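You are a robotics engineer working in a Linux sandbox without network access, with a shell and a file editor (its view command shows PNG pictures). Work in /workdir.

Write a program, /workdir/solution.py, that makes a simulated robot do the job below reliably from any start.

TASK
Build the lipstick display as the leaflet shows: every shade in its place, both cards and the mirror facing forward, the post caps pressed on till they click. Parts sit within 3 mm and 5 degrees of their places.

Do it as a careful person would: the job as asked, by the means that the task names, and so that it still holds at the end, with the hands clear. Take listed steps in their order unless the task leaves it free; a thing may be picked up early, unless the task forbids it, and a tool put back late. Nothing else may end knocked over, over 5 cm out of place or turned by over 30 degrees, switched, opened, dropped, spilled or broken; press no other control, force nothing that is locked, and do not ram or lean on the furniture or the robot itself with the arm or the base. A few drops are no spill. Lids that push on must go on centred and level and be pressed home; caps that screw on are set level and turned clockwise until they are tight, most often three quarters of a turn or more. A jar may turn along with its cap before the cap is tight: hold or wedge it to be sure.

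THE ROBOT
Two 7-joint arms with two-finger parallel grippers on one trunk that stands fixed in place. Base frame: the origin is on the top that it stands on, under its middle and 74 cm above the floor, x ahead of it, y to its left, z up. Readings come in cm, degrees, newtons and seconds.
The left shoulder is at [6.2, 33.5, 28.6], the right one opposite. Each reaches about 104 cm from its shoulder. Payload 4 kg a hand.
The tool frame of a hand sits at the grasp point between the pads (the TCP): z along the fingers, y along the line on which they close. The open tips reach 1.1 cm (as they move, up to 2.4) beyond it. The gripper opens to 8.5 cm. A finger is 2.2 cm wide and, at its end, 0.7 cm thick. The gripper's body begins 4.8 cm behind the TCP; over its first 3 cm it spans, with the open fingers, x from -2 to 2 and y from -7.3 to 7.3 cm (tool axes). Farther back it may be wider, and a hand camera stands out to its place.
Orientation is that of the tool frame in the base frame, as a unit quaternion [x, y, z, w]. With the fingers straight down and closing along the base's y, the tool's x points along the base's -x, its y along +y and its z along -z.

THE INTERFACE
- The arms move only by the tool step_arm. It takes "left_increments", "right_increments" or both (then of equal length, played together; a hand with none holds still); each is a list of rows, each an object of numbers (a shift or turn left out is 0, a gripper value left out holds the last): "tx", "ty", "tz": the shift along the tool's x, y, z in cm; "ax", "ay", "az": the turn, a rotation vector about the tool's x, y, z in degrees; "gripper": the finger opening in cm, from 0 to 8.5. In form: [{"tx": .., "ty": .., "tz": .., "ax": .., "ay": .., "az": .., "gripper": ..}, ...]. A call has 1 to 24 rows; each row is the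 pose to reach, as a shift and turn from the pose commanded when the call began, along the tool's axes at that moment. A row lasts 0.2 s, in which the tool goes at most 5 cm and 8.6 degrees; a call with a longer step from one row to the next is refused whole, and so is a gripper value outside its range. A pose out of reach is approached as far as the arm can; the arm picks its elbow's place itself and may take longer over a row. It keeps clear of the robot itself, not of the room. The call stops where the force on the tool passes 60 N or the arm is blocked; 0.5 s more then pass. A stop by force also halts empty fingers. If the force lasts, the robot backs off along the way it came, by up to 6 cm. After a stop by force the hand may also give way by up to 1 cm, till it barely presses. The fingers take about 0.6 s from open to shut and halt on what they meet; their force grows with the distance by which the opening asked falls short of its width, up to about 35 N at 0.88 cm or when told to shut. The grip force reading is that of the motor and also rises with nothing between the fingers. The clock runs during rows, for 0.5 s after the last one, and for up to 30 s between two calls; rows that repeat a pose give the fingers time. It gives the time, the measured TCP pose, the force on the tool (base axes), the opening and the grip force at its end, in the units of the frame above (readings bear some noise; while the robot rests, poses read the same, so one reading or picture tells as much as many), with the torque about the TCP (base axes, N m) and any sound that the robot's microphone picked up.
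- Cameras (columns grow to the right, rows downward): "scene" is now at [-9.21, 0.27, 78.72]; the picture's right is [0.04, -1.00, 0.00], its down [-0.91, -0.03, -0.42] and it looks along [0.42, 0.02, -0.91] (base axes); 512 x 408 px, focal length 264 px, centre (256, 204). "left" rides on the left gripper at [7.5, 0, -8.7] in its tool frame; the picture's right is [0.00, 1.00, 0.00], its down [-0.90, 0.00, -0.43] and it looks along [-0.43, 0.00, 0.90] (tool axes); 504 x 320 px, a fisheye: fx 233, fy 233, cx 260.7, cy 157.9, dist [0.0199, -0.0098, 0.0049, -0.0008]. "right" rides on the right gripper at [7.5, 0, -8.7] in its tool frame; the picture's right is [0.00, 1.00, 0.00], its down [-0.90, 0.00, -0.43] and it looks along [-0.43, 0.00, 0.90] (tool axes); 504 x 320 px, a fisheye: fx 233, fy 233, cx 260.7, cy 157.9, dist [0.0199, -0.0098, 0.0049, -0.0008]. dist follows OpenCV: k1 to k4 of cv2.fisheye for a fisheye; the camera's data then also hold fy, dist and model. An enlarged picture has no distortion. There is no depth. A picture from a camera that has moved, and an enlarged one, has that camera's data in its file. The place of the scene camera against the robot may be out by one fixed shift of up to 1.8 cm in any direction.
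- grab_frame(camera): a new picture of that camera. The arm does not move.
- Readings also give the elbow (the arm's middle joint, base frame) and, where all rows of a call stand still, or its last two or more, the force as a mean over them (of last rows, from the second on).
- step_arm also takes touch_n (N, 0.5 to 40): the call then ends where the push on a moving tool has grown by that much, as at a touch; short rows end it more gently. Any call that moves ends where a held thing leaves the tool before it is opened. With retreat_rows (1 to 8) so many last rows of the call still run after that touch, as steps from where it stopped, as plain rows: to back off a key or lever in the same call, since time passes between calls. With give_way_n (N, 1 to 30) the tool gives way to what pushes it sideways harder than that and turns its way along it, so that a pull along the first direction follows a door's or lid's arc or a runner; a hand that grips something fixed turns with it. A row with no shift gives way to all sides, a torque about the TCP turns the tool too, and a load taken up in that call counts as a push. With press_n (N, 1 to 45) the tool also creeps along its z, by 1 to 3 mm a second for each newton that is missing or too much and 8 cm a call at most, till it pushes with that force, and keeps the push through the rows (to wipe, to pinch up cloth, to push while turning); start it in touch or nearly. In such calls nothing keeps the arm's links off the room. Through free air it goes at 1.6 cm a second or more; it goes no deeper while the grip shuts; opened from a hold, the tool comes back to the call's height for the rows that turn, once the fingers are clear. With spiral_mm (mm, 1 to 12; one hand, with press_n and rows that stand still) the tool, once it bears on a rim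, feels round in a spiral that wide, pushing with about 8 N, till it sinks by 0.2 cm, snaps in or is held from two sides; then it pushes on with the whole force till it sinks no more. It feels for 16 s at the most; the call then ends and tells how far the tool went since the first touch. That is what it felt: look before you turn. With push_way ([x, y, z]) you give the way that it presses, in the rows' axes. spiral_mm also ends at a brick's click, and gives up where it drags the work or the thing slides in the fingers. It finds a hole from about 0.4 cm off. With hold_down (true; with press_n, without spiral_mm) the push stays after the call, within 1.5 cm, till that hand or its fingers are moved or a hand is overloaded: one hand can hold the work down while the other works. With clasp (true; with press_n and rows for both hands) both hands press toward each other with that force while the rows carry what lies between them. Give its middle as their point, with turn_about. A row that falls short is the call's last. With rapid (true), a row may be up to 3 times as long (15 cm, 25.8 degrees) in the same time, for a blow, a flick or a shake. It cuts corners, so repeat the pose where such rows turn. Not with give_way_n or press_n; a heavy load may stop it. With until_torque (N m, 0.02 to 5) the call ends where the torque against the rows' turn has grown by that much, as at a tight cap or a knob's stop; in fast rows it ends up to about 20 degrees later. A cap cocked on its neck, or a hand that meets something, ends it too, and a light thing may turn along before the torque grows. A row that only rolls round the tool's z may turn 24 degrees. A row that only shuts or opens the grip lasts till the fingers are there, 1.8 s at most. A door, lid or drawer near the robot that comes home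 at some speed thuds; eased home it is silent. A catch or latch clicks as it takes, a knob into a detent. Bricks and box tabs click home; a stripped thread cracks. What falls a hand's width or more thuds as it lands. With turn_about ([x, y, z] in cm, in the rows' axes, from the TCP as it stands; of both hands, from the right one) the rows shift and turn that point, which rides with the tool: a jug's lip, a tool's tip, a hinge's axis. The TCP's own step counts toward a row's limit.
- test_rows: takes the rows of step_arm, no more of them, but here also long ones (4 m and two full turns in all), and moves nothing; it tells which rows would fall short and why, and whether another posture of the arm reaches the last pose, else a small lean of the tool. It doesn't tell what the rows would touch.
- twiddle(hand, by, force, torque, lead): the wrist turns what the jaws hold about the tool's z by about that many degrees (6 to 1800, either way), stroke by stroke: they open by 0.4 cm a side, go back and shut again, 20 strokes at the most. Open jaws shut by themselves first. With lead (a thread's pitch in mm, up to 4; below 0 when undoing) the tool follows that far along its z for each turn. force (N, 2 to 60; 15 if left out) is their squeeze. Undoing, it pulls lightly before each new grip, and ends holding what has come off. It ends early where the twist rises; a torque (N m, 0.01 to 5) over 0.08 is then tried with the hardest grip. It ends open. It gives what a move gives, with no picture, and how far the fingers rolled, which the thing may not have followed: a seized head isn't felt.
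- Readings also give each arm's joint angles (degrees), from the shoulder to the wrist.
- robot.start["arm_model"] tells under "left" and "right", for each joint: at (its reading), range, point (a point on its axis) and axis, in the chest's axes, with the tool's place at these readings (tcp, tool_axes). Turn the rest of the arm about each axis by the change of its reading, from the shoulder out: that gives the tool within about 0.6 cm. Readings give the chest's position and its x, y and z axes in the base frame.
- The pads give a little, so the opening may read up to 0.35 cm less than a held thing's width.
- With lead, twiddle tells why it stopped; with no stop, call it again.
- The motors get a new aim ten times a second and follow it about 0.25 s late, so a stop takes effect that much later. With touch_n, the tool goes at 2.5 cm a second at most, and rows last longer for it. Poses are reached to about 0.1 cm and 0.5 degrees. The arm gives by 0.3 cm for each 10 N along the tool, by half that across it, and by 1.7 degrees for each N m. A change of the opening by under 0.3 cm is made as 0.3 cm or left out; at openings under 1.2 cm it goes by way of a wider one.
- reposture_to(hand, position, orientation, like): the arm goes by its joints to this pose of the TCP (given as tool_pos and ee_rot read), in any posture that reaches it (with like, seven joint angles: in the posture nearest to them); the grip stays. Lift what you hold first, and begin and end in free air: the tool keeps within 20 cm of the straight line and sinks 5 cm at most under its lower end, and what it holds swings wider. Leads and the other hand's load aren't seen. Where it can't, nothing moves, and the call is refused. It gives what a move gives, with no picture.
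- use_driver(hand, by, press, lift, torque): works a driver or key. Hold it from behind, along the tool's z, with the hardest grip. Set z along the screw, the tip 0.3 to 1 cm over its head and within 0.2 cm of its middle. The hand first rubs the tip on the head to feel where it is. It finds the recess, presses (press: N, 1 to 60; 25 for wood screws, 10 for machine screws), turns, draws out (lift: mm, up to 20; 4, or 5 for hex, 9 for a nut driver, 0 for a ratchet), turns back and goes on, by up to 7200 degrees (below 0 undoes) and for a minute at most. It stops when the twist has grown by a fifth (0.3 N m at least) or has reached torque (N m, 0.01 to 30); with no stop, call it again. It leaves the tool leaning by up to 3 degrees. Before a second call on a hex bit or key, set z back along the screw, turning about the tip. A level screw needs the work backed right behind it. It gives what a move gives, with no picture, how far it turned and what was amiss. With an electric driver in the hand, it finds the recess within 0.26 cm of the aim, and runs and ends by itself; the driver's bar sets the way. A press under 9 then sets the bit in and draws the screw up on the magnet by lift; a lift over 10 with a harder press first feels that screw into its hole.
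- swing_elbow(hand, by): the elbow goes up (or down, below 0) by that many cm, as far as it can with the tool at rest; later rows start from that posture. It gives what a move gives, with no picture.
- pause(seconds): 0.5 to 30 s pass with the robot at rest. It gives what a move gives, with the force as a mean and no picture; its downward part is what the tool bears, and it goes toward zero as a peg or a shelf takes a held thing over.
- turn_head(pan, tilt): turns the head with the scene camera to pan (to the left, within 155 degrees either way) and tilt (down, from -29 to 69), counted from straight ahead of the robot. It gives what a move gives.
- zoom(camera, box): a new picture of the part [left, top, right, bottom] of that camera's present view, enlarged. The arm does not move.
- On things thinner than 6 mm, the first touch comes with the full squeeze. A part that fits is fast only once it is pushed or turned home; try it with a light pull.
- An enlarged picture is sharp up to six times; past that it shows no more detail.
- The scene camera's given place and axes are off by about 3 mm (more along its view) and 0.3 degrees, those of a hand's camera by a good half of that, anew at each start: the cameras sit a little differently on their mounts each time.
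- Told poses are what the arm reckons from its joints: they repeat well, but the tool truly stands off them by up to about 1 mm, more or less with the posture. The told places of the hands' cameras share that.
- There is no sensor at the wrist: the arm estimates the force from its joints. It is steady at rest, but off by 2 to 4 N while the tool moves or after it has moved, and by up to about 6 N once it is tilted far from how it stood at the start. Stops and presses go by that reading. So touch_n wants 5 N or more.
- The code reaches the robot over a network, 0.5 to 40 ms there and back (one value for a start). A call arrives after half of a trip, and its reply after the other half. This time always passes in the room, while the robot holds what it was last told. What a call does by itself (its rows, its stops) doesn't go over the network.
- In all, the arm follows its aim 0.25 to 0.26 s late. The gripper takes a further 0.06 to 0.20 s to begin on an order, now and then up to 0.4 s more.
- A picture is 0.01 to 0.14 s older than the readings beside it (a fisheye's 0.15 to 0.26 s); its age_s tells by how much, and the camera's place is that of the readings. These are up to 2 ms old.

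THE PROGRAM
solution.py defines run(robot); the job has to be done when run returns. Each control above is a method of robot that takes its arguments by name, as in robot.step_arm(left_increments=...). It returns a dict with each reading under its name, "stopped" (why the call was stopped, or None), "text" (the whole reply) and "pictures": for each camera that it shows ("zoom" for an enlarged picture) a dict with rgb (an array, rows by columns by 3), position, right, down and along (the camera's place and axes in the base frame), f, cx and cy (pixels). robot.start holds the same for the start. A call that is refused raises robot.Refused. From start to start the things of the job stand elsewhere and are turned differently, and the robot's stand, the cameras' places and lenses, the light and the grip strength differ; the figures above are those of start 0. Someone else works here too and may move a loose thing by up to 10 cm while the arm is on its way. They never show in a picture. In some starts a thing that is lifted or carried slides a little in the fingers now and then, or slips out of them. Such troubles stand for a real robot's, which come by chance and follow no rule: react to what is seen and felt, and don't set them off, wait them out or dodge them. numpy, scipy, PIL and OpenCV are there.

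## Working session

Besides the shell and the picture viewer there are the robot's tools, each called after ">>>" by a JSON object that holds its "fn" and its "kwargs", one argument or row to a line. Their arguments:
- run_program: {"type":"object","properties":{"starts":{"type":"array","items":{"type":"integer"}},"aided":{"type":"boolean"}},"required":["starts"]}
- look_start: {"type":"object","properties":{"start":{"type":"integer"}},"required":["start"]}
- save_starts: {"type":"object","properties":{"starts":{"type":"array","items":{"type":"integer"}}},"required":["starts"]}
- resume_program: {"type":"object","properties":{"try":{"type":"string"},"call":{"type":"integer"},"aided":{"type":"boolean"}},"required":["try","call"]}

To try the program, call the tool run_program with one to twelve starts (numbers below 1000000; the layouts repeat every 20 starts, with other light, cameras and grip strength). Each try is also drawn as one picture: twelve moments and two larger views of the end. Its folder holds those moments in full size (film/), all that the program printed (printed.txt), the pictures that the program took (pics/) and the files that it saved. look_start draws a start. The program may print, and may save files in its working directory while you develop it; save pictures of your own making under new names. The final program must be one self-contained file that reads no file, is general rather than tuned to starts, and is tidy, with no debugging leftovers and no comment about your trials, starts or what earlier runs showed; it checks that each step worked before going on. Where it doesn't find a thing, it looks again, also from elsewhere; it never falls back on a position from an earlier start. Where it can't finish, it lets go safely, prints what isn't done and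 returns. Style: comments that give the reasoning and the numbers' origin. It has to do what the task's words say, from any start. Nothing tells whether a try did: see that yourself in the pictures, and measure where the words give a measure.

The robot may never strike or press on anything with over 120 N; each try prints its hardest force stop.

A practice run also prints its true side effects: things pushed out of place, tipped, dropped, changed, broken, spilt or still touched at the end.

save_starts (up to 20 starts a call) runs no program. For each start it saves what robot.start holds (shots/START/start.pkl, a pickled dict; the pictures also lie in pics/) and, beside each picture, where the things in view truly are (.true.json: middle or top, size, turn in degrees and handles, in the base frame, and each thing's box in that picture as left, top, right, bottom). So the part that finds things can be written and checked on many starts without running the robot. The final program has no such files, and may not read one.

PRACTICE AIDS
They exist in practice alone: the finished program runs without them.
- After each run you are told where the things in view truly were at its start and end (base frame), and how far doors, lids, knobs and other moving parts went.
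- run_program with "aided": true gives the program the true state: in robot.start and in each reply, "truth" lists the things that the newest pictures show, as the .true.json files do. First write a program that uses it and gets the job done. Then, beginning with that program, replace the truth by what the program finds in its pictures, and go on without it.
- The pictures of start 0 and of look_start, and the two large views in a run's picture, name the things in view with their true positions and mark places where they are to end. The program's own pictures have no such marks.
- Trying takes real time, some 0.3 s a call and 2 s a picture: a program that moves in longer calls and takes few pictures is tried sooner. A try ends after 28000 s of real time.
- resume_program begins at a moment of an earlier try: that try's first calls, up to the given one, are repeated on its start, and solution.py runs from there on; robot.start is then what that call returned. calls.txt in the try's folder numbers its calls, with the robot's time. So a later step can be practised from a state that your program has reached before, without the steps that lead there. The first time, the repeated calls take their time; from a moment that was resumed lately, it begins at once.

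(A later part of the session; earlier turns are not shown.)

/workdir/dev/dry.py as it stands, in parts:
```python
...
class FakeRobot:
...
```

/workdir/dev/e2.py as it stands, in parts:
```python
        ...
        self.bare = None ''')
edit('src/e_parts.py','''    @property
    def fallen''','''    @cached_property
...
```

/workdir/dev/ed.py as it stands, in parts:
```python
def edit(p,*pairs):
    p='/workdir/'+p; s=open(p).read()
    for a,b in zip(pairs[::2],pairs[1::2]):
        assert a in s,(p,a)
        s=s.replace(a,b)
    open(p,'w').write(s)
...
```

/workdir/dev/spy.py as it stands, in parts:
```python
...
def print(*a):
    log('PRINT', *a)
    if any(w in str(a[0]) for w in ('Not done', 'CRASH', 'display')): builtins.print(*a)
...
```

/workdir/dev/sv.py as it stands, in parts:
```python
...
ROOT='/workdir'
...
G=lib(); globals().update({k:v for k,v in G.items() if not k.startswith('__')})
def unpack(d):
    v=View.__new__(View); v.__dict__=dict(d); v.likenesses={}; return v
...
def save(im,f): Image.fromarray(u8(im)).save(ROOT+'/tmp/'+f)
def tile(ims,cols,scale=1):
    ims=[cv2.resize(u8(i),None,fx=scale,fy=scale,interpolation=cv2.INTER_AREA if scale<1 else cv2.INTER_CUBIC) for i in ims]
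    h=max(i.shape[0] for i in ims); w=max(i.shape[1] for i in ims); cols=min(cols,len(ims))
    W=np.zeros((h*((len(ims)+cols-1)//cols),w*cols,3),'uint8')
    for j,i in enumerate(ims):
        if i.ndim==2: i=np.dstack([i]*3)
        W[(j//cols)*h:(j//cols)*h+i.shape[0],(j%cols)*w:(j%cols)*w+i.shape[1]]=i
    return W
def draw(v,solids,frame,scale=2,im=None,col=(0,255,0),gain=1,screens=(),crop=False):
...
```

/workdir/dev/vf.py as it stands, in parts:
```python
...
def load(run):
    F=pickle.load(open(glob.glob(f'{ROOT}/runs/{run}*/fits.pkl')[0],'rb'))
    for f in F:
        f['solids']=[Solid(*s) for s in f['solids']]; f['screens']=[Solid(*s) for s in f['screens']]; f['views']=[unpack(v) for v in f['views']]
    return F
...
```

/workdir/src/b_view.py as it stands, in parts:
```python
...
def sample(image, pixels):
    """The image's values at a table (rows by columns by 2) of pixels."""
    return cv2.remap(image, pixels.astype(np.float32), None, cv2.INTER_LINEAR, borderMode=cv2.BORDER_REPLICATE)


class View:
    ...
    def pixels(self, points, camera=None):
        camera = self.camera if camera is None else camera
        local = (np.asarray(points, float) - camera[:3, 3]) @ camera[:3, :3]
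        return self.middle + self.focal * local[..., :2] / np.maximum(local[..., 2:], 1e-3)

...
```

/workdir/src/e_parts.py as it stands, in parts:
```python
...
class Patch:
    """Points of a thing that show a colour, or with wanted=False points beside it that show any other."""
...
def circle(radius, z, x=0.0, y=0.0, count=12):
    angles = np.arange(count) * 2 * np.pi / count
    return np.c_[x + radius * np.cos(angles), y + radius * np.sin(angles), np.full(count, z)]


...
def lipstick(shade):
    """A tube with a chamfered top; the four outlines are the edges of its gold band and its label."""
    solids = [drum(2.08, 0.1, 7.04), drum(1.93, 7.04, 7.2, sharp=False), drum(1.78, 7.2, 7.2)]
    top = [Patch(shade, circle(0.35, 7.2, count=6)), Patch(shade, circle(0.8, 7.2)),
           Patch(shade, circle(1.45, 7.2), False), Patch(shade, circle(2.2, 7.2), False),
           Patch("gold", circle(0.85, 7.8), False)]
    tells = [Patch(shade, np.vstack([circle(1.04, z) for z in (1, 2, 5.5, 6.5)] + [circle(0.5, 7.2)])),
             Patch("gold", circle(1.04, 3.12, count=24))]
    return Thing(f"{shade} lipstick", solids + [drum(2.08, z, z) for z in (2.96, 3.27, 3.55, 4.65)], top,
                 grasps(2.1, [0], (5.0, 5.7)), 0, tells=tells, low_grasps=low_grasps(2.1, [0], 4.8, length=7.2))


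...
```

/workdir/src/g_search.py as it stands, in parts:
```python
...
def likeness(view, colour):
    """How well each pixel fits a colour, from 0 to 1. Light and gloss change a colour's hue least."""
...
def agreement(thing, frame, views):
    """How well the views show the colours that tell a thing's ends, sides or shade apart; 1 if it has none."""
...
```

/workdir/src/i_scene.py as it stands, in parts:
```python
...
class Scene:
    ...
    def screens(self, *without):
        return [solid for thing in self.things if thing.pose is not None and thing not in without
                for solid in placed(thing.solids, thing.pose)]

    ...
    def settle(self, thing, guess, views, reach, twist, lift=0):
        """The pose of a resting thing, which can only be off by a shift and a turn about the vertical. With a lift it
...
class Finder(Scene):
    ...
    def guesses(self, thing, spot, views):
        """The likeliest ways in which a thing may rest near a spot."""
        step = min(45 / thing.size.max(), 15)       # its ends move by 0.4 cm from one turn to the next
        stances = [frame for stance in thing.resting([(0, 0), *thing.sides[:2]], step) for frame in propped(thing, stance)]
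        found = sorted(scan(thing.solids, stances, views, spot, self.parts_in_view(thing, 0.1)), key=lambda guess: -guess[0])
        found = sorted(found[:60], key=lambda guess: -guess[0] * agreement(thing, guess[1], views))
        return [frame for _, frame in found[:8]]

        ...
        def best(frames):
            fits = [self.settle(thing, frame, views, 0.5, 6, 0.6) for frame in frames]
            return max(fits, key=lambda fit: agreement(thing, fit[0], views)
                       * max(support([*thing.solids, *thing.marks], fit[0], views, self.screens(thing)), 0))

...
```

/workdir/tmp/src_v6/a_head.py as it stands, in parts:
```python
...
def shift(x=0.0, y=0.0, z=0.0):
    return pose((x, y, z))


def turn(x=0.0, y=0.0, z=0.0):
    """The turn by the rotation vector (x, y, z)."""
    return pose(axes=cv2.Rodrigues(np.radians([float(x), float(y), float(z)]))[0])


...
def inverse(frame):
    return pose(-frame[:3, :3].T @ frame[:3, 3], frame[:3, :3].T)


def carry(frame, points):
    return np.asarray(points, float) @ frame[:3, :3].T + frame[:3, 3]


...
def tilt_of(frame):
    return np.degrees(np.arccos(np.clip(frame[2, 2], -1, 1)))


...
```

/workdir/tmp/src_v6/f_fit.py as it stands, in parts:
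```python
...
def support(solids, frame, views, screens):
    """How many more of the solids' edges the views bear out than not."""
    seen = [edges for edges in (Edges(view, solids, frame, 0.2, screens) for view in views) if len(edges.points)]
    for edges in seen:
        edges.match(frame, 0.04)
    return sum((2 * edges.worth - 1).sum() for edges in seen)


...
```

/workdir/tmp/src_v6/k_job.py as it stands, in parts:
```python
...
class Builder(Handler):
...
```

```bash
cd /workdir; for f in spy.py idt.py sweeps.py inject.py cfg.py mk.sh dry.py dry2.py all.sh; do echo "### $f"; cat dev/$f; done; ls; ls runs | tail -12; df -h /workdir | tail -1
```

```text
### spy.py


# ---- development logging (not part of the final program)
import sys, pickle, traceback, builtins, re, time
np.set_printoptions(precision=2, suppress=True, linewidth=200)
LOG = open('log.txt', 'w'); STATE = dict(n=0, t=0, k=0); FITS = []
def log(*a):
    builtins.print(f"[{STATE['n']} {STATE['t']:.0f}s]", *a, file=LOG, flush=True)
def print(*a):
    log('PRINT', *a)
    if any(w in str(a[0]) for w in ('Not done', 'CRASH', 'display')): builtins.print(*a)
def ps(F): return f"{F[:3,3]} yaw {yaw_of(F):.1f} tilt {tilt_of(F):.1f}"
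class Spy:
    def __init__(s, r): s._r = r
    def __getattr__(s, k):
        a = getattr(s._r, k)
        if k in ('start', 'Refused'): return a
        def f(**kw):
            r = a(**kw); STATE['n'] += 1; STATE['t'] = r.get('time', STATE['t'])
            side = kw.get('hand') or ('left' if 'left_increments' in kw else 'right')
            extra = [l for l in r['text'].split('\n') if not re.match(r'(time|left_|right_|chest|head pan|left joints allow|right joints allow)', l) and l.strip()]
            if k == 'step_arm':
                rows = kw[side + '_increments']; opts = {o: v for o, v in kw.items() if 'incr' not in o and o != 'push_way'}
                if opts or r['stopped'] or len(rows) == 1 and rows[0].get('gripper') == 0 or extra:
                    log(' step', side[0], len(rows), opts, 'pos', np.array(r[side + '_tool_pos']), 'F', np.array(r[side + '_ft_force']).round(1), np.array(r[side + '_ft_torque']), 'w', r[side + '_grip_width'], r[side + '_gripper_force'], '|', ' / '.join(extra).replace('the force on the tool changed by as much as was asked', 'TOUCH').split('; the commanded pose')[0][:300], 'HEARD' * ('heard' in r['text']))
            elif k == 'test_rows':
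                if 'every row' not in r['text']: log(' test', r['text'][:300])
            elif k in ('reposture_to',) or r.get('stopped') or k != 'zoom' and 'sound' in r['text'].lower(): log(' ', k, ' / '.join(extra)[:200], np.round(STATE.get(side, 0)), '->', np.round(r.get(side + '_joint angles', 0)), 'moved', np.array(r.get(side + '_tool_pos', 0)) - kw.get('position', 0))
            for s_ in ('left', 'right'): STATE[s_] = r.get(s_ + '_joint angles', STATE.get(s_))
            if r.get('truth'): STATE['truth'] = r['truth']
            return r
        return f
_fit = fit
def true_gap(th, F):
    if th is None or not STATE.get('truth'): return ''
    words = th.name.split(); mid = carry(F, (th.corners.min(0) + th.corners.max(0)) / 2)
    c = [o for o in STATE['truth'] if all(w in o['name'].split() for w in words)]
    if not c: return ''
    o = min(c, key=lambda o: norm(np.array(o['centre']) - mid))
    return f"TRUE gap {np.array(o['centre']) - mid} tilt {o.get('tilt')} yaw {o.get('yaw')}"
def pack(v):
    return {k: (v.rgb.astype('uint8') if k == 'rgb' else getattr(v, k)) for k in ('rgb', 'focal', 'middle', 'camera', 'hand', 'opening')}
PACKS = {}
def fit(solids, frame, views, reach, screens=(), **kw):
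    F, q = _fit(solids, frame, views, reach, screens, **kw)
    f = sys._getframe(1)
    if f.f_code.co_name == '<genexpr>': f = f.f_back
    who = f.f_code.co_name; L = f.f_locals
    th = L.get('thing') or getattr(L.get('hold'), 'thing', None)
    d = inverse(L['pads'] if who == 'regard' else frame) @ F
    if who != 'calibrate' and not (who == 'settle' and any(n in [x.name for x in traceback.extract_stack()] for n in ('guesses', 'identify'))):
        T = F @ L['sits'] if who == 'regard' else F @ inverse(frame) @ L['guess'] if who == 'settle' else None
        who = f.f_back.f_code.co_name if who == 'settle' else who + '/' + f.f_back.f_back.f_code.co_name if who == 'regard' else who
        gap = true_gap(th, T) if T is not None else ''
        if not (who.startswith('regard') and reach[2] > 1):
            log(f' fit#{len(FITS)}', who, getattr(th, 'name', ''), 'd', d[:3, 3], turn_of(d), 'q', round(q, 2), gap)
        for v in views[:3]:
            if not hasattr(v, 'packed'): v.packed = pack(v)
        FITS.append(dict(who=who, name=getattr(th, 'name', ''), solids=[(s.shape, s.frame, s.half, s.sharp, s.bevel) for s in solids], frame=frame, result=F, reach=reach, q=q, T=T, gap=gap,
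                         screens=[(s.shape, s.frame, s.half, s.sharp, s.bevel) for s in screens], views=[v.packed for v in views[:3]]))
    return F, q
_regard = Handler.regard
def regard(self):
    h = self.hold; before = h.pose; _regard(self); d = inverse(level(before) @ turn(z=yaw_of(h.arm.pose))) @ h.pose @ inverse(before) @ level(before) @ turn(z=yaw_of(h.arm.pose))
    log(' REGARD', h.thing.name, 'foot moved', d[:3, 3], turn_of(d), true_gap(h.thing, h.pose))
Handler.regard = regard
_plan_move = plan_move
def plan_move(arms, thing, *a, **kw):
    p = _plan_move(arms, thing, *a, **kw)
    if sys._getframe(1).f_code.co_name != 'choose' or not p: return p
    if p: log('PLAN', thing.name, ps(thing.pose), '->', p.arm.side, 'pick yaw', round(yaw_of(thing.pose @ p.spin @ p.grasp.hand)), 'to', p.place[:3, 3].round(), round(tilt_of(p.place)), 'put yaw', round(yaw_of(p.place @ p.grasp.hand)), 'lean', round(180 - tilt_of(p.grasp.hand)), 'cost', round(p.cost, 1))
    else: log('PLAN', thing.name, ps(thing.pose), 'none')
    return p
_calibrate = Scene.calibrate
def calibrate(self, arm, *a):
    _calibrate(self, arm, *a); d = inverse(CAMERA_MOUNT) @ arm.mount
    log('CAL', arm.side, d[:3, 3], turn_of(d), 'offset', arm.offset, 'base', ps(self.base.pose))
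Scene.calibrate = calibrate
_run = run
def run(robot):
    t0 = time.process_time()
    try: _run(Spy(robot))
    except Exception: print('CRASH', traceback.format_exc()[-1500:])
    import resource; log('cpu', round(time.process_time() - t0), 'MB', resource.getrusage(resource.RUSAGE_SELF).ru_maxrss // 1000)
    pickle.dump(FITS, open('fits.pkl', 'wb'))

_find = Finder.find
def find(self, thing):
    try: _find(self, thing)
    finally:
        log('FIND', thing.name, 'none' if thing.pose is None else ps(thing.pose) + ' ' + true_gap(thing, thing.pose),
            [(o['centre'], o['tilt']) for o in STATE.get('truth', []) if all(w in o['name'].split() for w in thing.name.split())])
Finder.find = find

_identify = Finder.identify; IDS = []
def identify(self, thing, guess, views):
    ok = _identify(self, thing, guess, views)
    log(f'IDENT#{len(IDS)}', thing.name, len(views), ps(guess), '->', ok and ps(thing.pose) + ' ' + true_gap(thing, thing.pose))
    IDS.append(dict(name=thing.name, guess=guess, ok=ok, views=[pack(v) for v in views], things=[t.pose for t in self.things], index=self.things.index(thing), truth=STATE.get('truth')))
    pickle.dump(IDS[-1], open(f'id{len(IDS) - 1}.pkl', 'wb')); IDS[-1] = None
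    return ok
Finder.identify = identify
_guesses = Finder.guesses; GS = []
def guesses(self, thing, chart):
    if len(chart.views) < 10:
        pickle.dump(dict(name=thing.name, haunts=thing.haunts, views=[pack(v) for v in chart.views], things=[t.pose for t in self.things], index=self.things.index(thing), truth=STATE.get('truth')), open(f'gs{len(GS)}.pkl', 'wb'))
        log(f'GUESS#{len(GS)}', thing.name); GS.append(0)
    return _guesses(self, thing, chart)
Finder.guesses = guesses
### idt.py
# test of guesses+identify on stored close views
from sv import *
FIT=G["fit"]; import dry,time; G["fit"]=FIT
from dataclasses import replace
b=Builder(dry.FakeRobot(0)); rng=np.random.default_rng(0); ims=[]
for f in sorted(sum((glob.glob(f'{ROOT}/runs/{r}*/id*.pkl') for r in sys.argv[2:]),[]),key=lambda f:(f.split('/')[-2],int(f.split('id')[-1][:-4]))):
    d=pickle.load(open(f,'rb'))
    if not any(w in d['name'] for w in sys.argv[1].split(',')) or len(d['views'])<2: continue
    for t,p in zip(b.things,d['things']): t.pose=p
    th=b.things[d['index']]; old=th.pose; th.pose=None; mid=carry(d['guess'],th.middle)
    c=[o for o in d['truth'] if all(w in o['name'].split() for w in th.name.split()) and norm(np.array(o['centre'][:2])-mid[:2])<3]
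    if not c and not (d['ok'] and 'cap' in th.name) and not f.endswith(('026_start8/id29.pkl','026_start8/id41.pkl')): continue
    V=[unpack(v) for v in d['views']]; spot=mid[:2]+rng.uniform(-1.5,1.5,2); t0=time.time()
    fr=b.guesses(th,spot,V); t1=time.time(); ok=b.identify(th,fr,V)
    F=th.pose if ok else fr[0]; gap=(np.array(c[0]['centre'])-carry(F,th.middle)).round(1) if c else ''
    print(f.split('/')[-2][:3],f.split('start')[-1][:-4],th.name,ok,gap,round(tilt_of(F)),c and c[0]['tilt'],'old',old is not None and f"{norm(F[:3,2]-old[:3,2]):.1f} {norm(F[:3,0]-old[:3,0])*(th.period==360):.1f}",'agree',np.round([agreement(replace(th,tells=[p]),F,V) for p in th.tells],2),np.round([agreement(replace(th,tells=[p]),F@shift(*th.middle)@turn(y=180)@shift(*-th.middle),V) for p in th.tells],2),flush=True)
### sweeps.py
# rebuild the sweeps of a run from its pictures
from sv import *
import re
def load_sweeps(run):
    d=f'{ROOT}/runs/{run}'; log=open(d+'/log.txt').read(); cal={}
    for m in re.finditer(r'CAL (\w+) \[(.*?)\] \[(.*?)\] offset \[(.*?)\]',log):
        a,b,c=(np.array(x.split(),float) for x in m.groups()[1:]); cal[m.group(1)]=(np.r_[a,b],c)
    P=sorted((int(os.path.basename(f).split('_')[0]),f) for f in glob.glob(d+'/pics/*_zoom.json')); V=[]
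    for n,f in P:
        j=json.load(open(f)); hand=camera_pose(j)@inverse(CAMERA_MOUNT)
        if abs(hand[2,3]-36)<.6: V.append((n,f,j,hand))
    out=[]
    for i in range(len(V)-27):
        if norm(V[i][3][:2,3]-(2,57))<1 and norm(V[i+1][3][:2,3]-(2,57))<1 and norm(V[i+27][3][:2,3]-(10,-12))<1:
            def mk(i=i):
                vs=[]
                for k,(n,f,j,hand) in enumerate(V[i:i+28]):
                    x,o=cal['left' if k<14 else 'right']; j=dict(j,rgb=np.array(Image.open(f[:-4]+'png').convert('RGB')))
                    vs.append(View(j,shift(*o)@moved(camera_pose(j),x),shift(*o)@hand,8.5))
                return vs
            ids=[(int(a),int(b)) for a,b in re.findall(r'\[(\d+) \d+s\] IDENT#(\d+)',log)]
            nxt=[b for a,b in ids if a>V[i+27][0]]
            out.append((V[i][0],mk,pickle.load(open(f'{d}/id{nxt[0]}.pkl','rb')) if nxt else None))
    return out
if __name__=='__main__':
    for s in (1,2,8):
        print(s,[(n,d and d['name']) for n,mk,d in load_sweeps(f'026_start{s}')])
### inject.py


# drops on purpose, to practise the recovery
DROPPED = set(); RNG = np.random.default_rng(SEED)
_move = Scene.move
def move(self, arm, way, **options):
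    h = self.hold
    if h and len(way) > 3 and sys._getframe(1).f_code.co_name == 'travel' and h.thing not in DROPPED and any(w in h.thing.name for w in WHICH):
        DROPPED.add(h.thing); k = max(int(len(way) * RNG.uniform(*SHARE)), 1)
        if k > 1: arm.follow(way[:k - 1], step=1.0)
        start = arm.pose; rows = arm.rows([between(start, way[k - 1], s / 4) for s in range(1, 9)], start)
        for r in rows[3:]: r['gripper'] = h.width + 0.8
        arm.note(arm.call('step_arm', **{arm.side + '_increments': rows})); arm.aim = arm.pose; arm.squeeze(0)
        log('NOTE dropped', h.thing.name, ps(h.pose)); self.check_hold()
    _move(self, arm, way, **options)
Scene.move = move
_steps = Builder.steps
def steps(self):
    for parts, supports in _steps(self):
        yield {t: a for t, a in parts.items() if not any(w in t.name for w in SKIP)}, supports
Builder.steps = steps
ROUNDS = 2
### cfg.py
SEED=1; WHICH=('post','mirror','pink gloss','red gloss','pot','red lip','purple lip'); SHARE=(0.05,0.5); SKIP=('strip','orange','beige','purple gloss','pink lip','brown')
### mk.sh
#!/bin/bash
cd /workdir; cat src/*.py dev/spy.py "$@" > solution.py; python3 -m py_compile solution.py && echo ok
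### dry.py
# dry run of the planning on stored layouts, with no robot:  python dry.py seed_count layouts...
from sv import *
import time, itertools
from dataclasses import replace
G['print']=lambda *a:None
G['fit']=lambda solids,frame,*a:(frame,1)
class FakeRobot:
    class Refused(Exception): pass
    def __init__(s,n): s.start=pickle.load(open(f'{ROOT}/shots/0/start.pkl','rb'))
def fake(arm):
    arm.told=arm.pose
    def follow(way,step=4,grip=None,**o):
        for h in way:
            w=arm.wrist_turn(h); arm.told=h
            if w is not None: arm.reply[arm.side+'_joint angles']=[0]*6+[-arm.sign*w]
        if grip is not None: arm.reply[arm.side+'_grip_width']=grip or arm.want
        arm.reply['stopped']=None; return None
    arm.reply=dict(arm.reply); arm.follow=follow; arm.rest=lambda *a:None; arm.reaches=lambda way:all(arm.wrist_turn(h) is not None for h in way[-1:]); arm.look_round=lambda:[]; arm.call=lambda *a,**k:None; arm.note=lambda r:None
    def press(*a,**k): arm.clicks+=1
    arm.touch=lambda g,*a:(follow([g]),True)[1]; arm.press=press; arm.raise_elbow=lambda:None; arm.want=0
class Dry(Builder):
    def look_at(s,arm,*a):
        v=type('V',(),{})(); v.hand=arm.pose; return v
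    def settle(s,thing,guess,*a,**k): return guess,1
    def identify(s,*a): return True
    def regard(s): pass
    def sight(s,place,*a): return place
    def level_out(s,*a): pass
    def overhang(s): return 0
    def check_hold(s): pass
    def sink(s,aim,depth): s.hold.arm.follow([s.hold.hand_at(aim)]); return True
    def take(s,thing,plan):
        plan.arm.want=plan.grasp.width; s.line+=f" {plan.arm.side[0]}{180-tilt_of(plan.grasp.hand):.0f}:{plan.cost:.0f}"; s.takes+=1; super().take(thing,plan)
def setup(n,seed=0):
    b=Dry(FakeRobot(0)); [fake(a) for a in b.arms]; b.line=''; b.takes=0
    big=pickle.load(open(f'{ROOT}/tmp/big{n}.pkl','rb')); sm=pickle.load(open(f'{ROOT}/tmp/small{n}.pkl','rb'))
    b.base.pose,b.rack.pose,b.leaflet.pose=big['base'],big['rack'],big['leaflet']; b.fill_rack()
    for t in b.loose: t.pose=sm[t.name+str(int(t is b.caps[1]))]
    f=f'{ROOT}/tmp/bare{n}.npy'
    if not os.path.exists(f): np.save(f,Chart([v for s,v in survey(n)[0]],TABLE_LOW,TABLE_HIGH).layer('bare',0))
    b.bare=np.load(f)
    rng=np.random.default_rng(seed); b0=[replace(t) for t in b.things]
    for t in b.loose if seed else ():
        for _ in range(30):
            a=rng.uniform(0,2*np.pi); P=shift(*rng.uniform(3,10)*np.array([np.cos(a),np.sin(a)]))@t.pose@turn(z=rng.uniform(-20,20))
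            if clearance(t.solids,shift(z=.2)@P,b.cloud(t),2.1)>2 and -8<P[0,3]<60 and abs(P[1,3])<68: t.pose=P; break
    feet=cloud_of(b0); b.table=cv2.convexHull(feet[feet[:,2]<1,:2].astype('float32'))
    for a in b.arms: a.follow([shift(z=36-a.pose[2,3])@a.pose]); b.working=None; b.park(a)
    return b
if __name__=='__main__':
  for seed in map(int,sys.argv[1].split(',')):
    for n in map(int,sys.argv[2:]):
        t0=time.time(); b=setup(n,seed)
        def pr(t): b.line+=f' [{t}]'
        G['print']=pr; b.survey=lambda:None; b.build()
        miss=[t.name for t in b.racked+b.loose if t not in b.done]
        if miss: b.line+=f' [MISSING {miss}]'
        if b.takes>19: b.line+=f' [takes {b.takes}]'
        print(n,seed,b.line if os.environ.get('V') else ''.join(__import__('re').findall(r'\[.*?\]',b.line)),round(time.time()-t0),flush=True)
### dry2.py
# dry run with drops:  python dry2.py seed kinds layouts...
from dry import *
import re
G['ROUNDS']=3
kinds=sys.argv[2].split(',')
for n in map(int,sys.argv[3:]):
    seed=int(sys.argv[1]); rng=np.random.default_rng(1000*seed+n); t0=time.time(); b=setup(n,0); out=[]
    chosen=[]
    for k in kinds:
        c=[t for t in b.racked+b.loose if t.name.endswith(k)]; chosen+=[c[i] for i in rng.permutation(len(c))[:2]]
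    fallen={}; take=b.take; takes={}
    def dtake(thing,plan):
        home=thing.pose; take(thing,plan); takes[thing]=takes.get(thing,0)+1
        if thing in chosen and thing not in fallen:
            b.hold=None; cloud=b.cloud(thing)
            for _ in range(3000):
                at=home[:2,3]+(plan.place-home)[:2,3]*rng.uniform(0,1)**2+rng.normal(0,5,2)
                st=thing.lying(rng.choice([0,180] if thing is b.mirror else [0,90,180,270] if thing.marks else [0]))
                P=b.grounded(thing,shift(*at)@st[rng.integers(len(st))])
                if (P[2,3]<2.5 or rng.uniform()<.1) and clearance(thing.solids,shift(z=.25)@P,cloud)>.1 and -9<at[0]<60 and abs(at[1])<60: break
            fallen[thing]=P; raise Lost('dropped')
    def find(thing): thing.pose=fallen[thing]
    b.take=dtake; b.find=find; b.survey=lambda:None; msgs=[]
    G['print']=lambda t:msgs.append(t); b.build()
    for t in chosen:
        if t in fallen: out.append(f"{t.name.split()[-1]}:{takes[t]-1}"+('' if t in b.done else f'-FAIL{carry(fallen[t],t.middle).round().astype(int)}'.replace(' ',',')))
    print(n,' '.join(out),{m for m in msgs if 'dropped' not in m and 'Not' not in m and 'bring' not in m} or '',round(time.time()-t0),flush=True)
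    bad=[t for t in chosen if t in fallen and t not in b.done]
    if bad: pickle.dump(dict(n=n,poses=[t.pose for t in b.things],bad=[b.things.index(t) for t in bad]),open(f'{ROOT}/tmp/bad_{seed}_{n}.pkl','wb'))
### all.sh
#!/bin/bash
cd /workdir/dev; export OMP_NUM_THREADS=1 OPENBLAS_NUM_THREADS=1
python3 dry.py $1 0 2 4 6 8 10 12 14 16 18 > ../tmp/d1.txt 2>&1 &
python3 dry.py $1 1 3 5 7 9 11 13 15 17 19 > ../tmp/d2.txt 2>&1; wait; cat ../tmp/d1.txt ../tmp/d2.txt | awk '{ if (NF>3) print; else n++ } END {print n, "clean"}'
__pycache__
dev
pics
runs
shots
solution.py
src
start0
tmp
022_start4
023_start20
023_start24
023_start33
023_start35
024_start20
024_start24
025_start24
026_start1
026_start2
026_start5
026_start8
/dev/vda        252G   13G   69G  16% /
```

```bash
cd /workdir/dev; cat sv.py ed.py; export OMP_NUM_THREADS=1; time python3 idt.py lipstick 026_start1 026_start2 026_start8 2>&1 | tail -30
```

```text
import pickle,glob,sys,os,json
import numpy as np, cv2
from PIL import Image
ROOT='/workdir'
def lib():
    g={}
    for f in sorted(glob.glob(ROOT+'/src/*.py')):
        exec(compile(open(f).read(),f,'exec'),g)
    return g
G=lib(); globals().update({k:v for k,v in G.items() if not k.startswith('__')})
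def unpack(d):
    v=View.__new__(View); v.__dict__=dict(d); v.likenesses={}; return v
def survey(n):
    f=glob.glob(f'{ROOT}/runs/0{"09" if n<10 else "10"}_start{n}/survey.pkl')[0]
    d=pickle.load(open(f,'rb')); T=[]
    for s,v,t in d:
        for o in t or []:
            if not any(o['name']==p['name'] and np.hypot(*np.subtract(o['centre'],p['centre'])[:2])<.5 for p in T): T.append(o)
    return [(s,unpack(v)) for s,v,t in d],T
def u8(im): return np.clip(im,0,255).astype('uint8')
def save(im,f): Image.fromarray(u8(im)).save(ROOT+'/tmp/'+f)
def tile(ims,cols,scale=1):
    ims=[cv2.resize(u8(i),None,fx=scale,fy=scale,interpolation=cv2.INTER_AREA if scale<1 else cv2.INTER_CUBIC) for i in ims]
    h=max(i.shape[0] for i in ims); w=max(i.shape[1] for i in ims); cols=min(cols,len(ims))
    W=np.zeros((h*((len(ims)+cols-1)//cols),w*cols,3),'uint8')
    for j,i in enumerate(ims):
        if i.ndim==2: i=np.dstack([i]*3)
        W[(j//cols)*h:(j//cols)*h+i.shape[0],(j%cols)*w:(j%cols)*w+i.shape[1]]=i
    return W
def draw(v,solids,frame,scale=2,im=None,col=(0,255,0),gain=1,screens=(),crop=False):
    if im is None: im=cv2.resize(u8(255*(np.clip(v.rgb/255*gain,0,1))**.75),None,fx=scale,fy=scale,interpolation=cv2.INTER_CUBIC)
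    e=Edges(v,solids,frame,.1,screens)
    for p in e.pixels:
        cv2.circle(im,tuple((((p+.5)*scale-.5)*16).astype(int)),14,col,-1,cv2.LINE_AA,4)
    if crop and len(e.pixels):
        lo=np.maximum((e.pixels.min(0)*scale-crop).astype(int),0); hi=(e.pixels.max(0)*scale+crop).astype(int)
        im=im[lo[1]:hi[1],lo[0]:hi[0]]
    return im
def rect(v,frame,x0,x1,y0,y1,z,res):
    xs=x1-(np.arange(int(round((x1-x0)/res)))+.5)*res; ys=y1-(np.arange(int(round((y1-y0)/res)))+.5)*res
    X,Y=np.meshgrid(xs,ys,indexing='ij')
    return cv2.remap(v.rgb,v.pixels(carry(frame,np.stack([X,Y,np.full_like(X,z)],-1))).astype('float32'),None,cv2.INTER_CUBIC)
np.set_printoptions(precision=3,suppress=True,linewidth=160)
def edit(p,*pairs):
    p='/workdir/'+p; s=open(p).read()
    for a,b in zip(pairs[::2],pairs[1::2]):
        assert a in s,(p,a)
        s=s.replace(a,b)
    open(p,'w').write(s)
def span(p,first,after,new):
    p='/workdir/'+p; s=open(p).read(); a=s.index(first); b=s.index(after,a+1) if after else len(s)
    open(p,'w').write(s[:a]+new+s[b:])
026 1/id33 red lipstick False [-0.1  0.2 -0.6] 100 90 old 0.2 0.0 agree [0.58 0.14] [0.65 0.01]
026 1/id35 purple lipstick False [ 0.2  0.  -0. ] 90 90 old 0.1 0.0 agree [0.33 0.06] [0.43 0.01]
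026 1/id36 red lipstick False [ 0.1 -0.  -0.6] 80 90 old False agree [0.57 0.36] [0.6  0.01]
026 1/id37 red lipstick False [ 0.1  0.  -0.6] 80 90 old 0.2 0.0 agree [0.55 0.34] [0.64 0.01]
026 1/id38 purple lipstick False [-0.1  0.4 -0.6] 100 90 old 2.0 0.0 agree [0.47 0.01] [0.44 0.19]
026 2/id31 purple lipstick False [-0.2  0.2 -0. ] 90 90 old 0.1 0.0 agree [0.38 0.04] [0.27 0.  ]
026 8/id18 red lipstick False [ 0.4  0.1 -0.6] 100 90 old 0.2 0.0 agree [0.57 0.19] [0.54 0.01]
026 8/id21 purple lipstick False [ 0.2 -0.  -0. ] 90 90 old False agree [0.57 0.04] [0.45 0.  ]
026 8/id22 purple lipstick False [ 0.1 -0.1 -0. ] 90 90 old False agree [0.48 0.04] [0.51 0.  ]
026 8/id23 purple lipstick False [ 0.2  0.  -0. ] 90 90 old False agree [0.55 0.05] [0.46 0.  ]
026 8/id24 purple lipstick False [ 6.4  1.8 -2.6] 0 90 old False agree [0.16 0.11] [0.03 0.25]
026 8/id25 purple lipstick False [ 0.2  0.  -0. ] 90 90 old 2.0 0.0 agree [0.57 0.13] [0.45 0.  ]
real	0m35.065s
user	0m34.504s
sys	0m0.440s
```

```bash
cd /workdir/dev; cat > idv.py <<'E'
from sv import *
FIT=G["fit"]; import dry,time; G["fit"]=FIT
from dataclasses import replace
b=Builder(dry.FakeRobot(0)); rng=np.random.default_rng(0); ims=[]
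for a in sys.argv[1:]:
    r,n=a.split(':'); d=pickle.load(open(f'{ROOT}/runs/{r}/id{n}.pkl','rb'))
    for t,p in zip(b.things,d['things']): t.pose=p
    th=b.things[d['index']]; th.pose=None; V=[unpack(v) for v in d['views']]
    spot=d['spot'] if 'spot' in d else carry(d['guess'],th.middle)[:2]
    fr=b.guesses(th,spot,V); R=[]
    for f in fr:
        F,q=b.settle(th,f,V,.5,6,.6); s=support([*th.solids,*th.marks],F,V,b.screens(th)); ag=agreement(th,F,V)
        print(a,th.name,carry(f,th.middle).round(1),round(tilt_of(f)),'->',carry(F,th.middle).round(1),round(tilt_of(F)),'q',round(q,2),'sup',round(s),'ag',round(ag,3)); R.append((ag*s,F))
    F=max(R,key=lambda r:r[0])[1]
    for v in (V*3)[:3]: im=draw(v,th.solids,F,1.5,crop=40); ims.append(cv2.resize(im,None,fx=400/max(im.shape),fy=400/max(im.shape)))
save(tile(ims,3),'a.png')
E
rm -f ../tmp/a.png; python3 idv.py 026_start1:33 026_start1:35 026_start8:21
```

```text
026_start1:33 red lipstick [ 35.2 -36.9   1.6] 100 -> [ 35.1 -36.9   1.2] 99 q 0.43 sup -16 ag 0.025
026_start1:33 red lipstick [ 33.  -38.3   2.3] 68 -> [ 32.9 -38.3   2.3] 72 q 0.22 sup -229 ag 0.001
026_start1:33 red lipstick [ 37.  -35.3   1. ] 90 -> [ 36.9 -35.7   0.3] 87 q 0.22 sup -230 ag 0.0
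026_start1:33 red lipstick [ 37.  -35.3   1. ] 90 -> [ 36.8 -35.7   0.5] 87 q 0.21 sup -243 ag 0.0
026_start1:33 red lipstick [ 37.  -35.5   1. ] 90 -> [ 36.8 -35.7   0.6] 85 q 0.2 sup -265 ag 0.0
026_start1:33 red lipstick [ 36.4 -34.9   1. ] 90 -> [ 36.5 -34.8   0.5] 91 q 0.2 sup -259 ag 0.0
026_start1:33 red lipstick [ 36.4 -34.9   1. ] 90 -> [ 36.2 -35.    0.7] 89 q 0.2 sup -246 ag 0.0
026_start1:33 red lipstick [ 33.2 -38.3   1.6] 100 -> [ 33.1 -38.4   1.3] 101 q 0.23 sup -209 ag 0.0
026_start1:35 purple lipstick [ 21.3 -14.2   1.6] 100 -> [ 21.5 -14.4   1.2] 100 q 0.43 sup -18 ag 0.095
026_start1:35 purple lipstick [ 21.3 -14.2   1.6] 100 -> [ 21.4 -14.3   1.1] 94 q 0.57 sup 89 ag 0.035
026_start1:35 purple lipstick [ 21.3 -14.2   1.6] 100 -> [ 21.3 -14.3   1.4] 98 q 0.48 sup 28 ag 0.045
026_start1:35 purple lipstick [ 21.3 -14.2   1. ] 90 -> [ 21.4 -14.2   0.9] 90 q 0.64 sup 151 ag 0.014
026_start1:35 purple lipstick [ 21.3 -14.2   1. ] 90 -> [ 21.4 -14.3   1. ] 92 q 0.6 sup 127 ag 0.021
026_start1:35 purple lipstick [ 21.1 -14.2   2.2] 112 -> [ 21.3 -14.2   1.6] 110 q 0.4 sup -52 ag 0.012
026_start1:35 purple lipstick [ 21.3 -14.2   2.2] 112 -> [ 21.4 -14.4   1.8] 106 q 0.35 sup -93 ag 0.071
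026_start1:35 purple lipstick [ 21.1 -14.2   1.6] 100 -> [ 21.3 -14.3   1.3] 100 q 0.43 sup -23 ag 0.02
026_start8:21 purple lipstick [ 39.6 -32.7   1. ] 90 -> [ 39.6 -32.6   0.9] 90 q 0.56 sup 90 ag 0.005
026_start8:21 purple lipstick [ 39.6 -32.7   1. ] 90 -> [ 39.6 -32.6   0.9] 90 q 0.57 sup 91 ag 0.005
026_start8:21 purple lipstick [ 39.6 -32.7   1.6] 80 -> [ 39.5 -32.8   1.1] 82 q 0.43 sup -25 ag 0.21
026_start8:21 purple lipstick [ 37.8 -34.7   1. ] 90 -> [ 37.7 -34.7   1.1] 90 q 0.22 sup -199 ag 0.0
026_start8:21 purple lipstick [ 37.8 -34.9   1. ] 90 -> [ 37.8 -34.4   1.2] 93 q 0.23 sup -191 ag 0.002
026_start8:21 purple lipstick [ 37.8 -34.7   1. ] 90 -> [ 37.8 -34.3   0.9] 88 q 0.23 sup -198 ag 0.003
026_start8:21 purple lipstick [ 37.6 -34.9   1.6] 80 -> [ 37.6 -34.4   1.3] 81 q 0.21 sup -225 ag 0.003
026_start8:21 purple lipstick [ 38.4 -34.7   1. ] 90 -> [ 38.6 -34.4   1. ] 91 q 0.22 sup -209 ag 0.0
```

View /workdir/tmp/a.png

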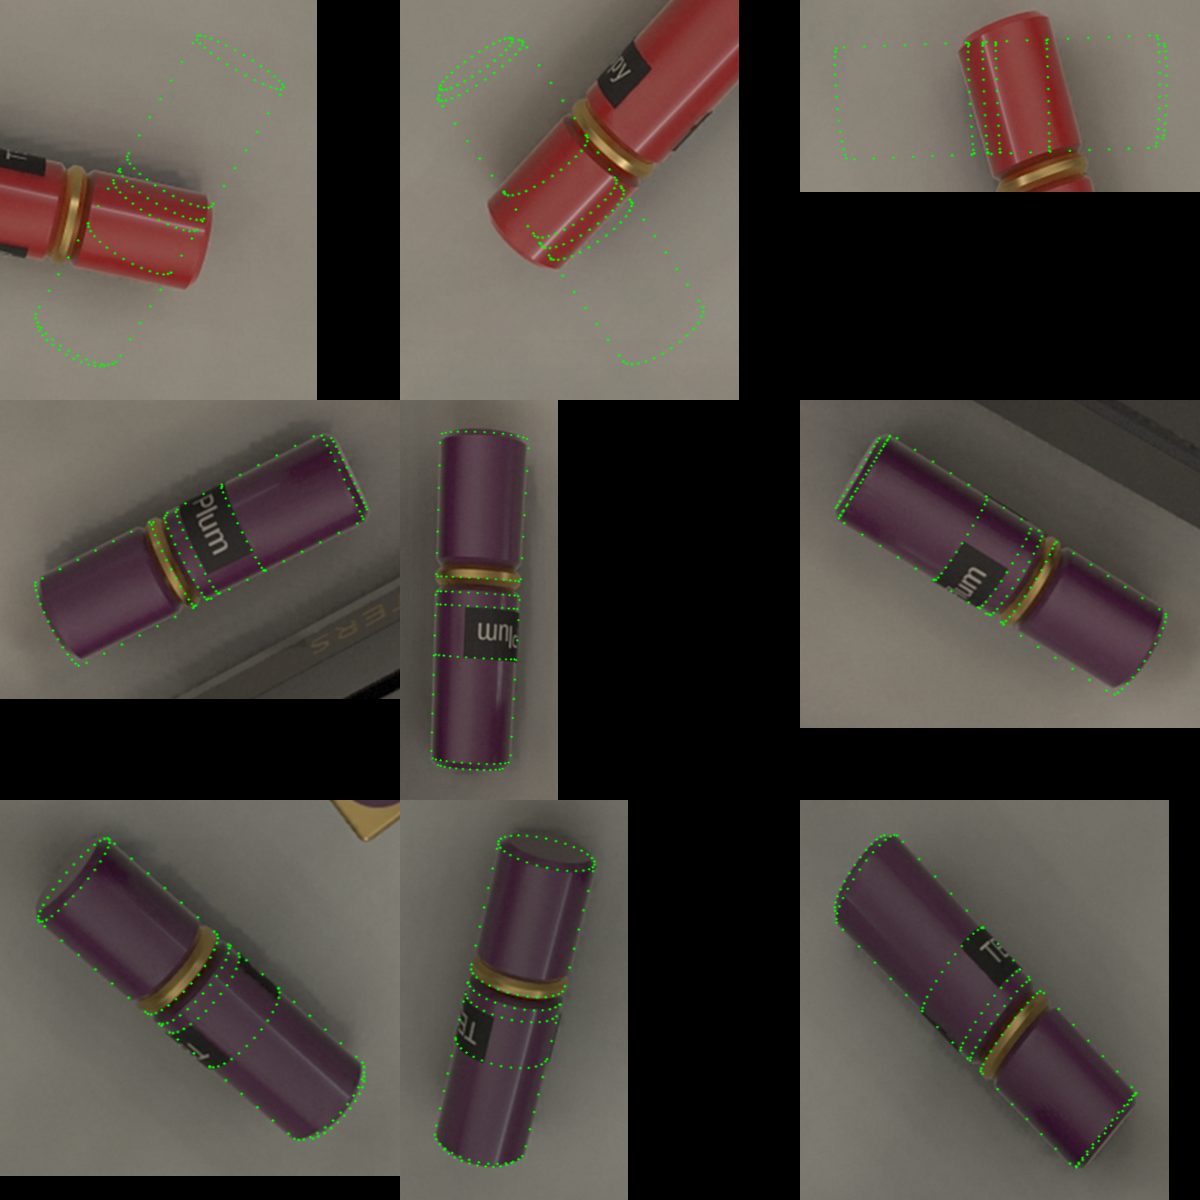

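```bash
cd /workdir/dev; cat > m1.py <<'E'
from sv import *
FIT=G["fit"]; import dry,time; G["fit"]=FIT
b=Builder(dry.FakeRobot(0)); ims=[]
for a in sys.argv[1:]:
    r,n=a.split(':'); d=pickle.load(open(f'{ROOT}/runs/{r}/id{n}.pkl','rb'))
    for t,p in zip(b.things,d['things']): t.pose=p
    th=b.things[d['index']]; F=th.pose; th.pose=None; V=[unpack(v) for v in d['views']]
    if F is None: continue
    for flip in (0,180):
        F2,q=b.settle(th,F@shift(*th.middle)@turn(y=flip)@shift(*-th.middle),V,.5,6); print(a,q)
        if flip==0 or q>best[1]: best=F2,q
    F=best[0]
    for v in V[:2]:
        e=carry(inverse(F),v.eye); a0=np.arctan2(e[1],e[0]); A=a0+np.linspace(-1,1,80); Z=np.arange(-.5,7.5,.01)
        P=np.stack(np.broadcast_arrays(1.03*np.cos(A)[:,None],1.03*np.sin(A)[:,None],Z[None]),-1)
        im=sample(v.rgb,v.pixels(carry(F,P))).copy(); g=sample(likeness(v,'gold'),v.pixels(carry(F,P)))
        print(' gold peak',Z[g.mean(0).argmax()],g.mean(0).max().round(2), Z[g.mean(0)>g.mean(0).max()/2][[0,-1]])
        im[-8:,50::100]=255; im[-4:,0::10]=255; ims.append(im*1.4)
save(tile(ims,1),'a.png')
E
rm -f ../tmp/a.png; python3 m1.py 026_start1:33 026_start1:35 026_start2:31 026_start8:18 026_start8:25
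```

```text
026_start1:33 0.6009477518370574
026_start1:33 0.5675403777811339
 gold peak 2.8900000000000032 0.79 [2.84 2.99]
 gold peak 2.9300000000000033 0.67 [2.79 2.97]
026_start1:35 0.6075305364555829
026_start1:35 0.5369810116824704
 gold peak 2.8700000000000028 0.84 [2.81 2.98]
 gold peak 2.910000000000003 0.78 [2.8  2.97]
026_start2:31 0.6051708070322859
026_start2:31 0.5811482659419546
 gold peak 2.820000000000003 0.7 [2.78 2.96]
 gold peak -0.23999999999999977 0.83 [-0.45  2.96]
026_start8:18 0.6115813204832627
026_start8:18 0.5581809955526839
 gold peak 2.920000000000003 0.76 [2.81 2.97]
 gold peak 2.940000000000003 0.81 [2.82 3.05]
026_start8:25 0.5506862063421526
026_start8:25 0.5106602386388543
 gold peak 4.400000000000004 0.7 [4.29 4.46]
 gold peak 4.250000000000004 0.72 [4.21 4.39]
```

View /workdir/tmp/a.png

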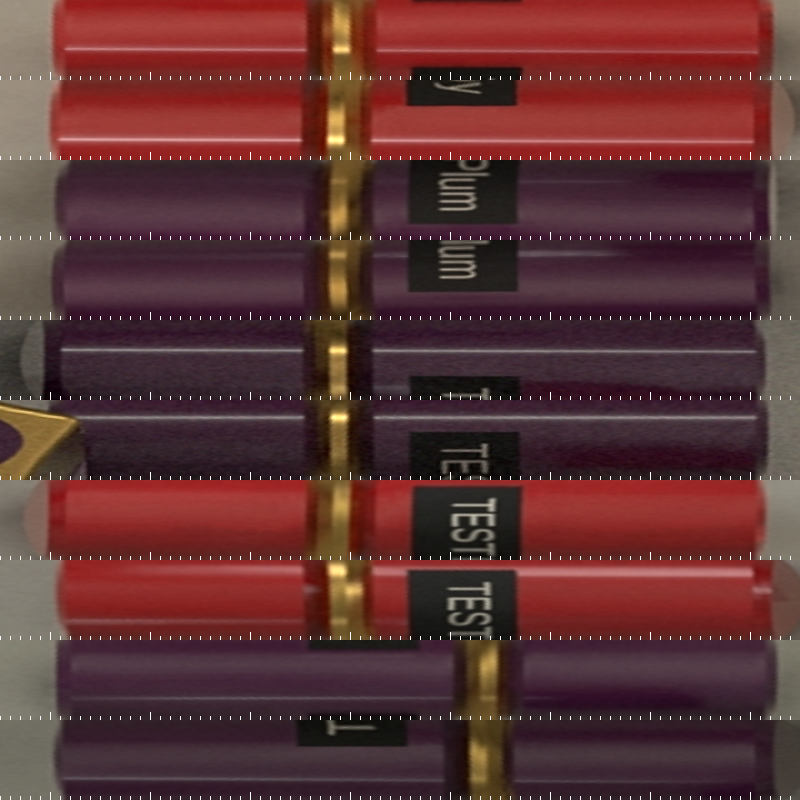

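```bash
cd /workdir/dev; python3 - <<'E'
from ed import *
edit('src/e_parts.py','Patch("gold", circle(1.04, 3.12, count=24))','Patch("gold", circle(1.04, 2.88, count=24))')
E
export OMP_NUM_THREADS=1; time python3 idt.py lipstick 026_start1 026_start2 026_start8 2>&1 | tail -30; python3 idt.py post 026_start1 026_start2 026_start8 026_start5 2>&1 | tail -30
```

```text
026 1/id33 red lipstick False [-0.1  0.2 -0.6] 100 90 old 0.2 0.0 agree [0.58 0.36] [0.65 0.01]
026 1/id35 purple lipstick True [ 0.  0. -0.] 89 90 old 0.1 0.0 agree [0.37 0.58] [0.46 0.  ]
026 1/id36 red lipstick True [0.  0.1 0.1] 91 90 old False agree [0.53 0.42] [0.6  0.01]
026 1/id37 red lipstick True [ 0.1  0.1 -0. ] 89 90 old 0.0 0.0 agree [0.46 0.41] [0.59 0.01]
026 1/id38 purple lipstick False [-4.1  0.2 -0. ] 90 90 old 2.0 0.0 agree [0.29 0.01] [0.31 0.02]
026 2/id31 purple lipstick False [-0.2  0.2 -0. ] 90 90 old 0.0 0.0 agree [0.4  0.42] [0.34 0.  ]
026 8/id18 red lipstick True [ 0.1  0.1 -0.1] 91 90 old 0.0 0.0 agree [0.57 0.56] [0.64 0.01]
026 8/id21 purple lipstick True [ 0.1 -0.1  0.1] 90 90 old False agree [0.5 0.5] [0.46 0.  ]
026 8/id22 purple lipstick False [ 0.1 -0.1 -0. ] 90 90 old False agree [0.45 0.47] [0.5 0. ]
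026 8/id23 purple lipstick False [ 0.2  0.  -0. ] 90 90 old False agree [0.55 0.4 ] [0.46 0.  ]
026 8/id24 purple lipstick True [ 0.1 -0.1  0.1] 90 90 old False agree [0.46 0.49] [0.46 0.  ]
026 8/id25 purple lipstick False [ 0.2  0.  -0.6] 100 90 old 2.0 0.0 agree [0.51 0.27] [0.47 0.  ]
026 1/id5 post True [-0.1  0.1 -0. ] 71 71 old 0.0 0.0 agree [] []
026 1/id7 post True [-0.   0.1  0. ] 91 90 old 0.1 0.0 agree [] []
026 1/id9 post True [-4.5 -2.   7. ] 90 0 old 1.4 0.4 agree [] []
026 2/id2 post True [ 4.3 -1.8  8.1] 91 0 old False agree [] []
026 2/id4 post True [-0.1  0.1  0.2] 89 90 old 0.0 0.0 agree [] []
026 2/id6 post True [-0.1 -0.   0. ] 89 90 old 0.0 0.0 agree [] []
026 2/id7 post False [ 0.5 -1.1  0.1] 0 0 old 0.0 0.0 agree [] []
026 5/id1 post True [-0.1  0.  -0. ] 89 90 old 0.0 2.0 agree [] []
026 5/id2 post False [ 0.9 -1.3  0.1] 0 0 old False agree [] []
026 5/id6 post True [-0.1  0.   0.1] 0 0 old 0.0 0.0 agree [] []
026 5/id7 post False [-1.9 -2.1  7.2] 90 0 old 1.4 0.1 agree [] []
026 5/id9 post cap True  178 [] old 1.4 0.0 agree [] []
026 5/id10 post cap True  90 [] old 0.1 0.0 agree [] []
026 5/id14 post cap True  1 [] old 1.4 0.0 agree [] []
026 5/id39 post cap False  0 [] old 1.5 0.0 agree [] []
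026 5/id81 post cap False  0 [] old 1.5 0.0 agree [] []
026 8/id1 post True [ 0.   0.1 -0.1] 86 82 old False agree [] []
026 8/id2 post True [0.1 0.1 0. ] 80 82 old 0.0 0.0 agree [] []
026 8/id3 post True [0.1 0.1 0.1] 0 0 old False agree [] []
026 8/id4 post True [ 0.1  0.1 -0. ] 0 0 old 0.0 0.0 agree [] []
026 8/id26 post True [0.  0.1 0. ] 82 81 old 0.0 0.0 agree [] []
026 8/id27 post True [0.  0.1 0. ] 0 0 old 0.0 0.0 agree [] []
026 8/id29 post cap False  0 [] old False agree [] []
026 8/id41 post cap True  3 [] old False agree [] []
real	0m36.115s
user	0m35.555s
sys	0m0.347s
```

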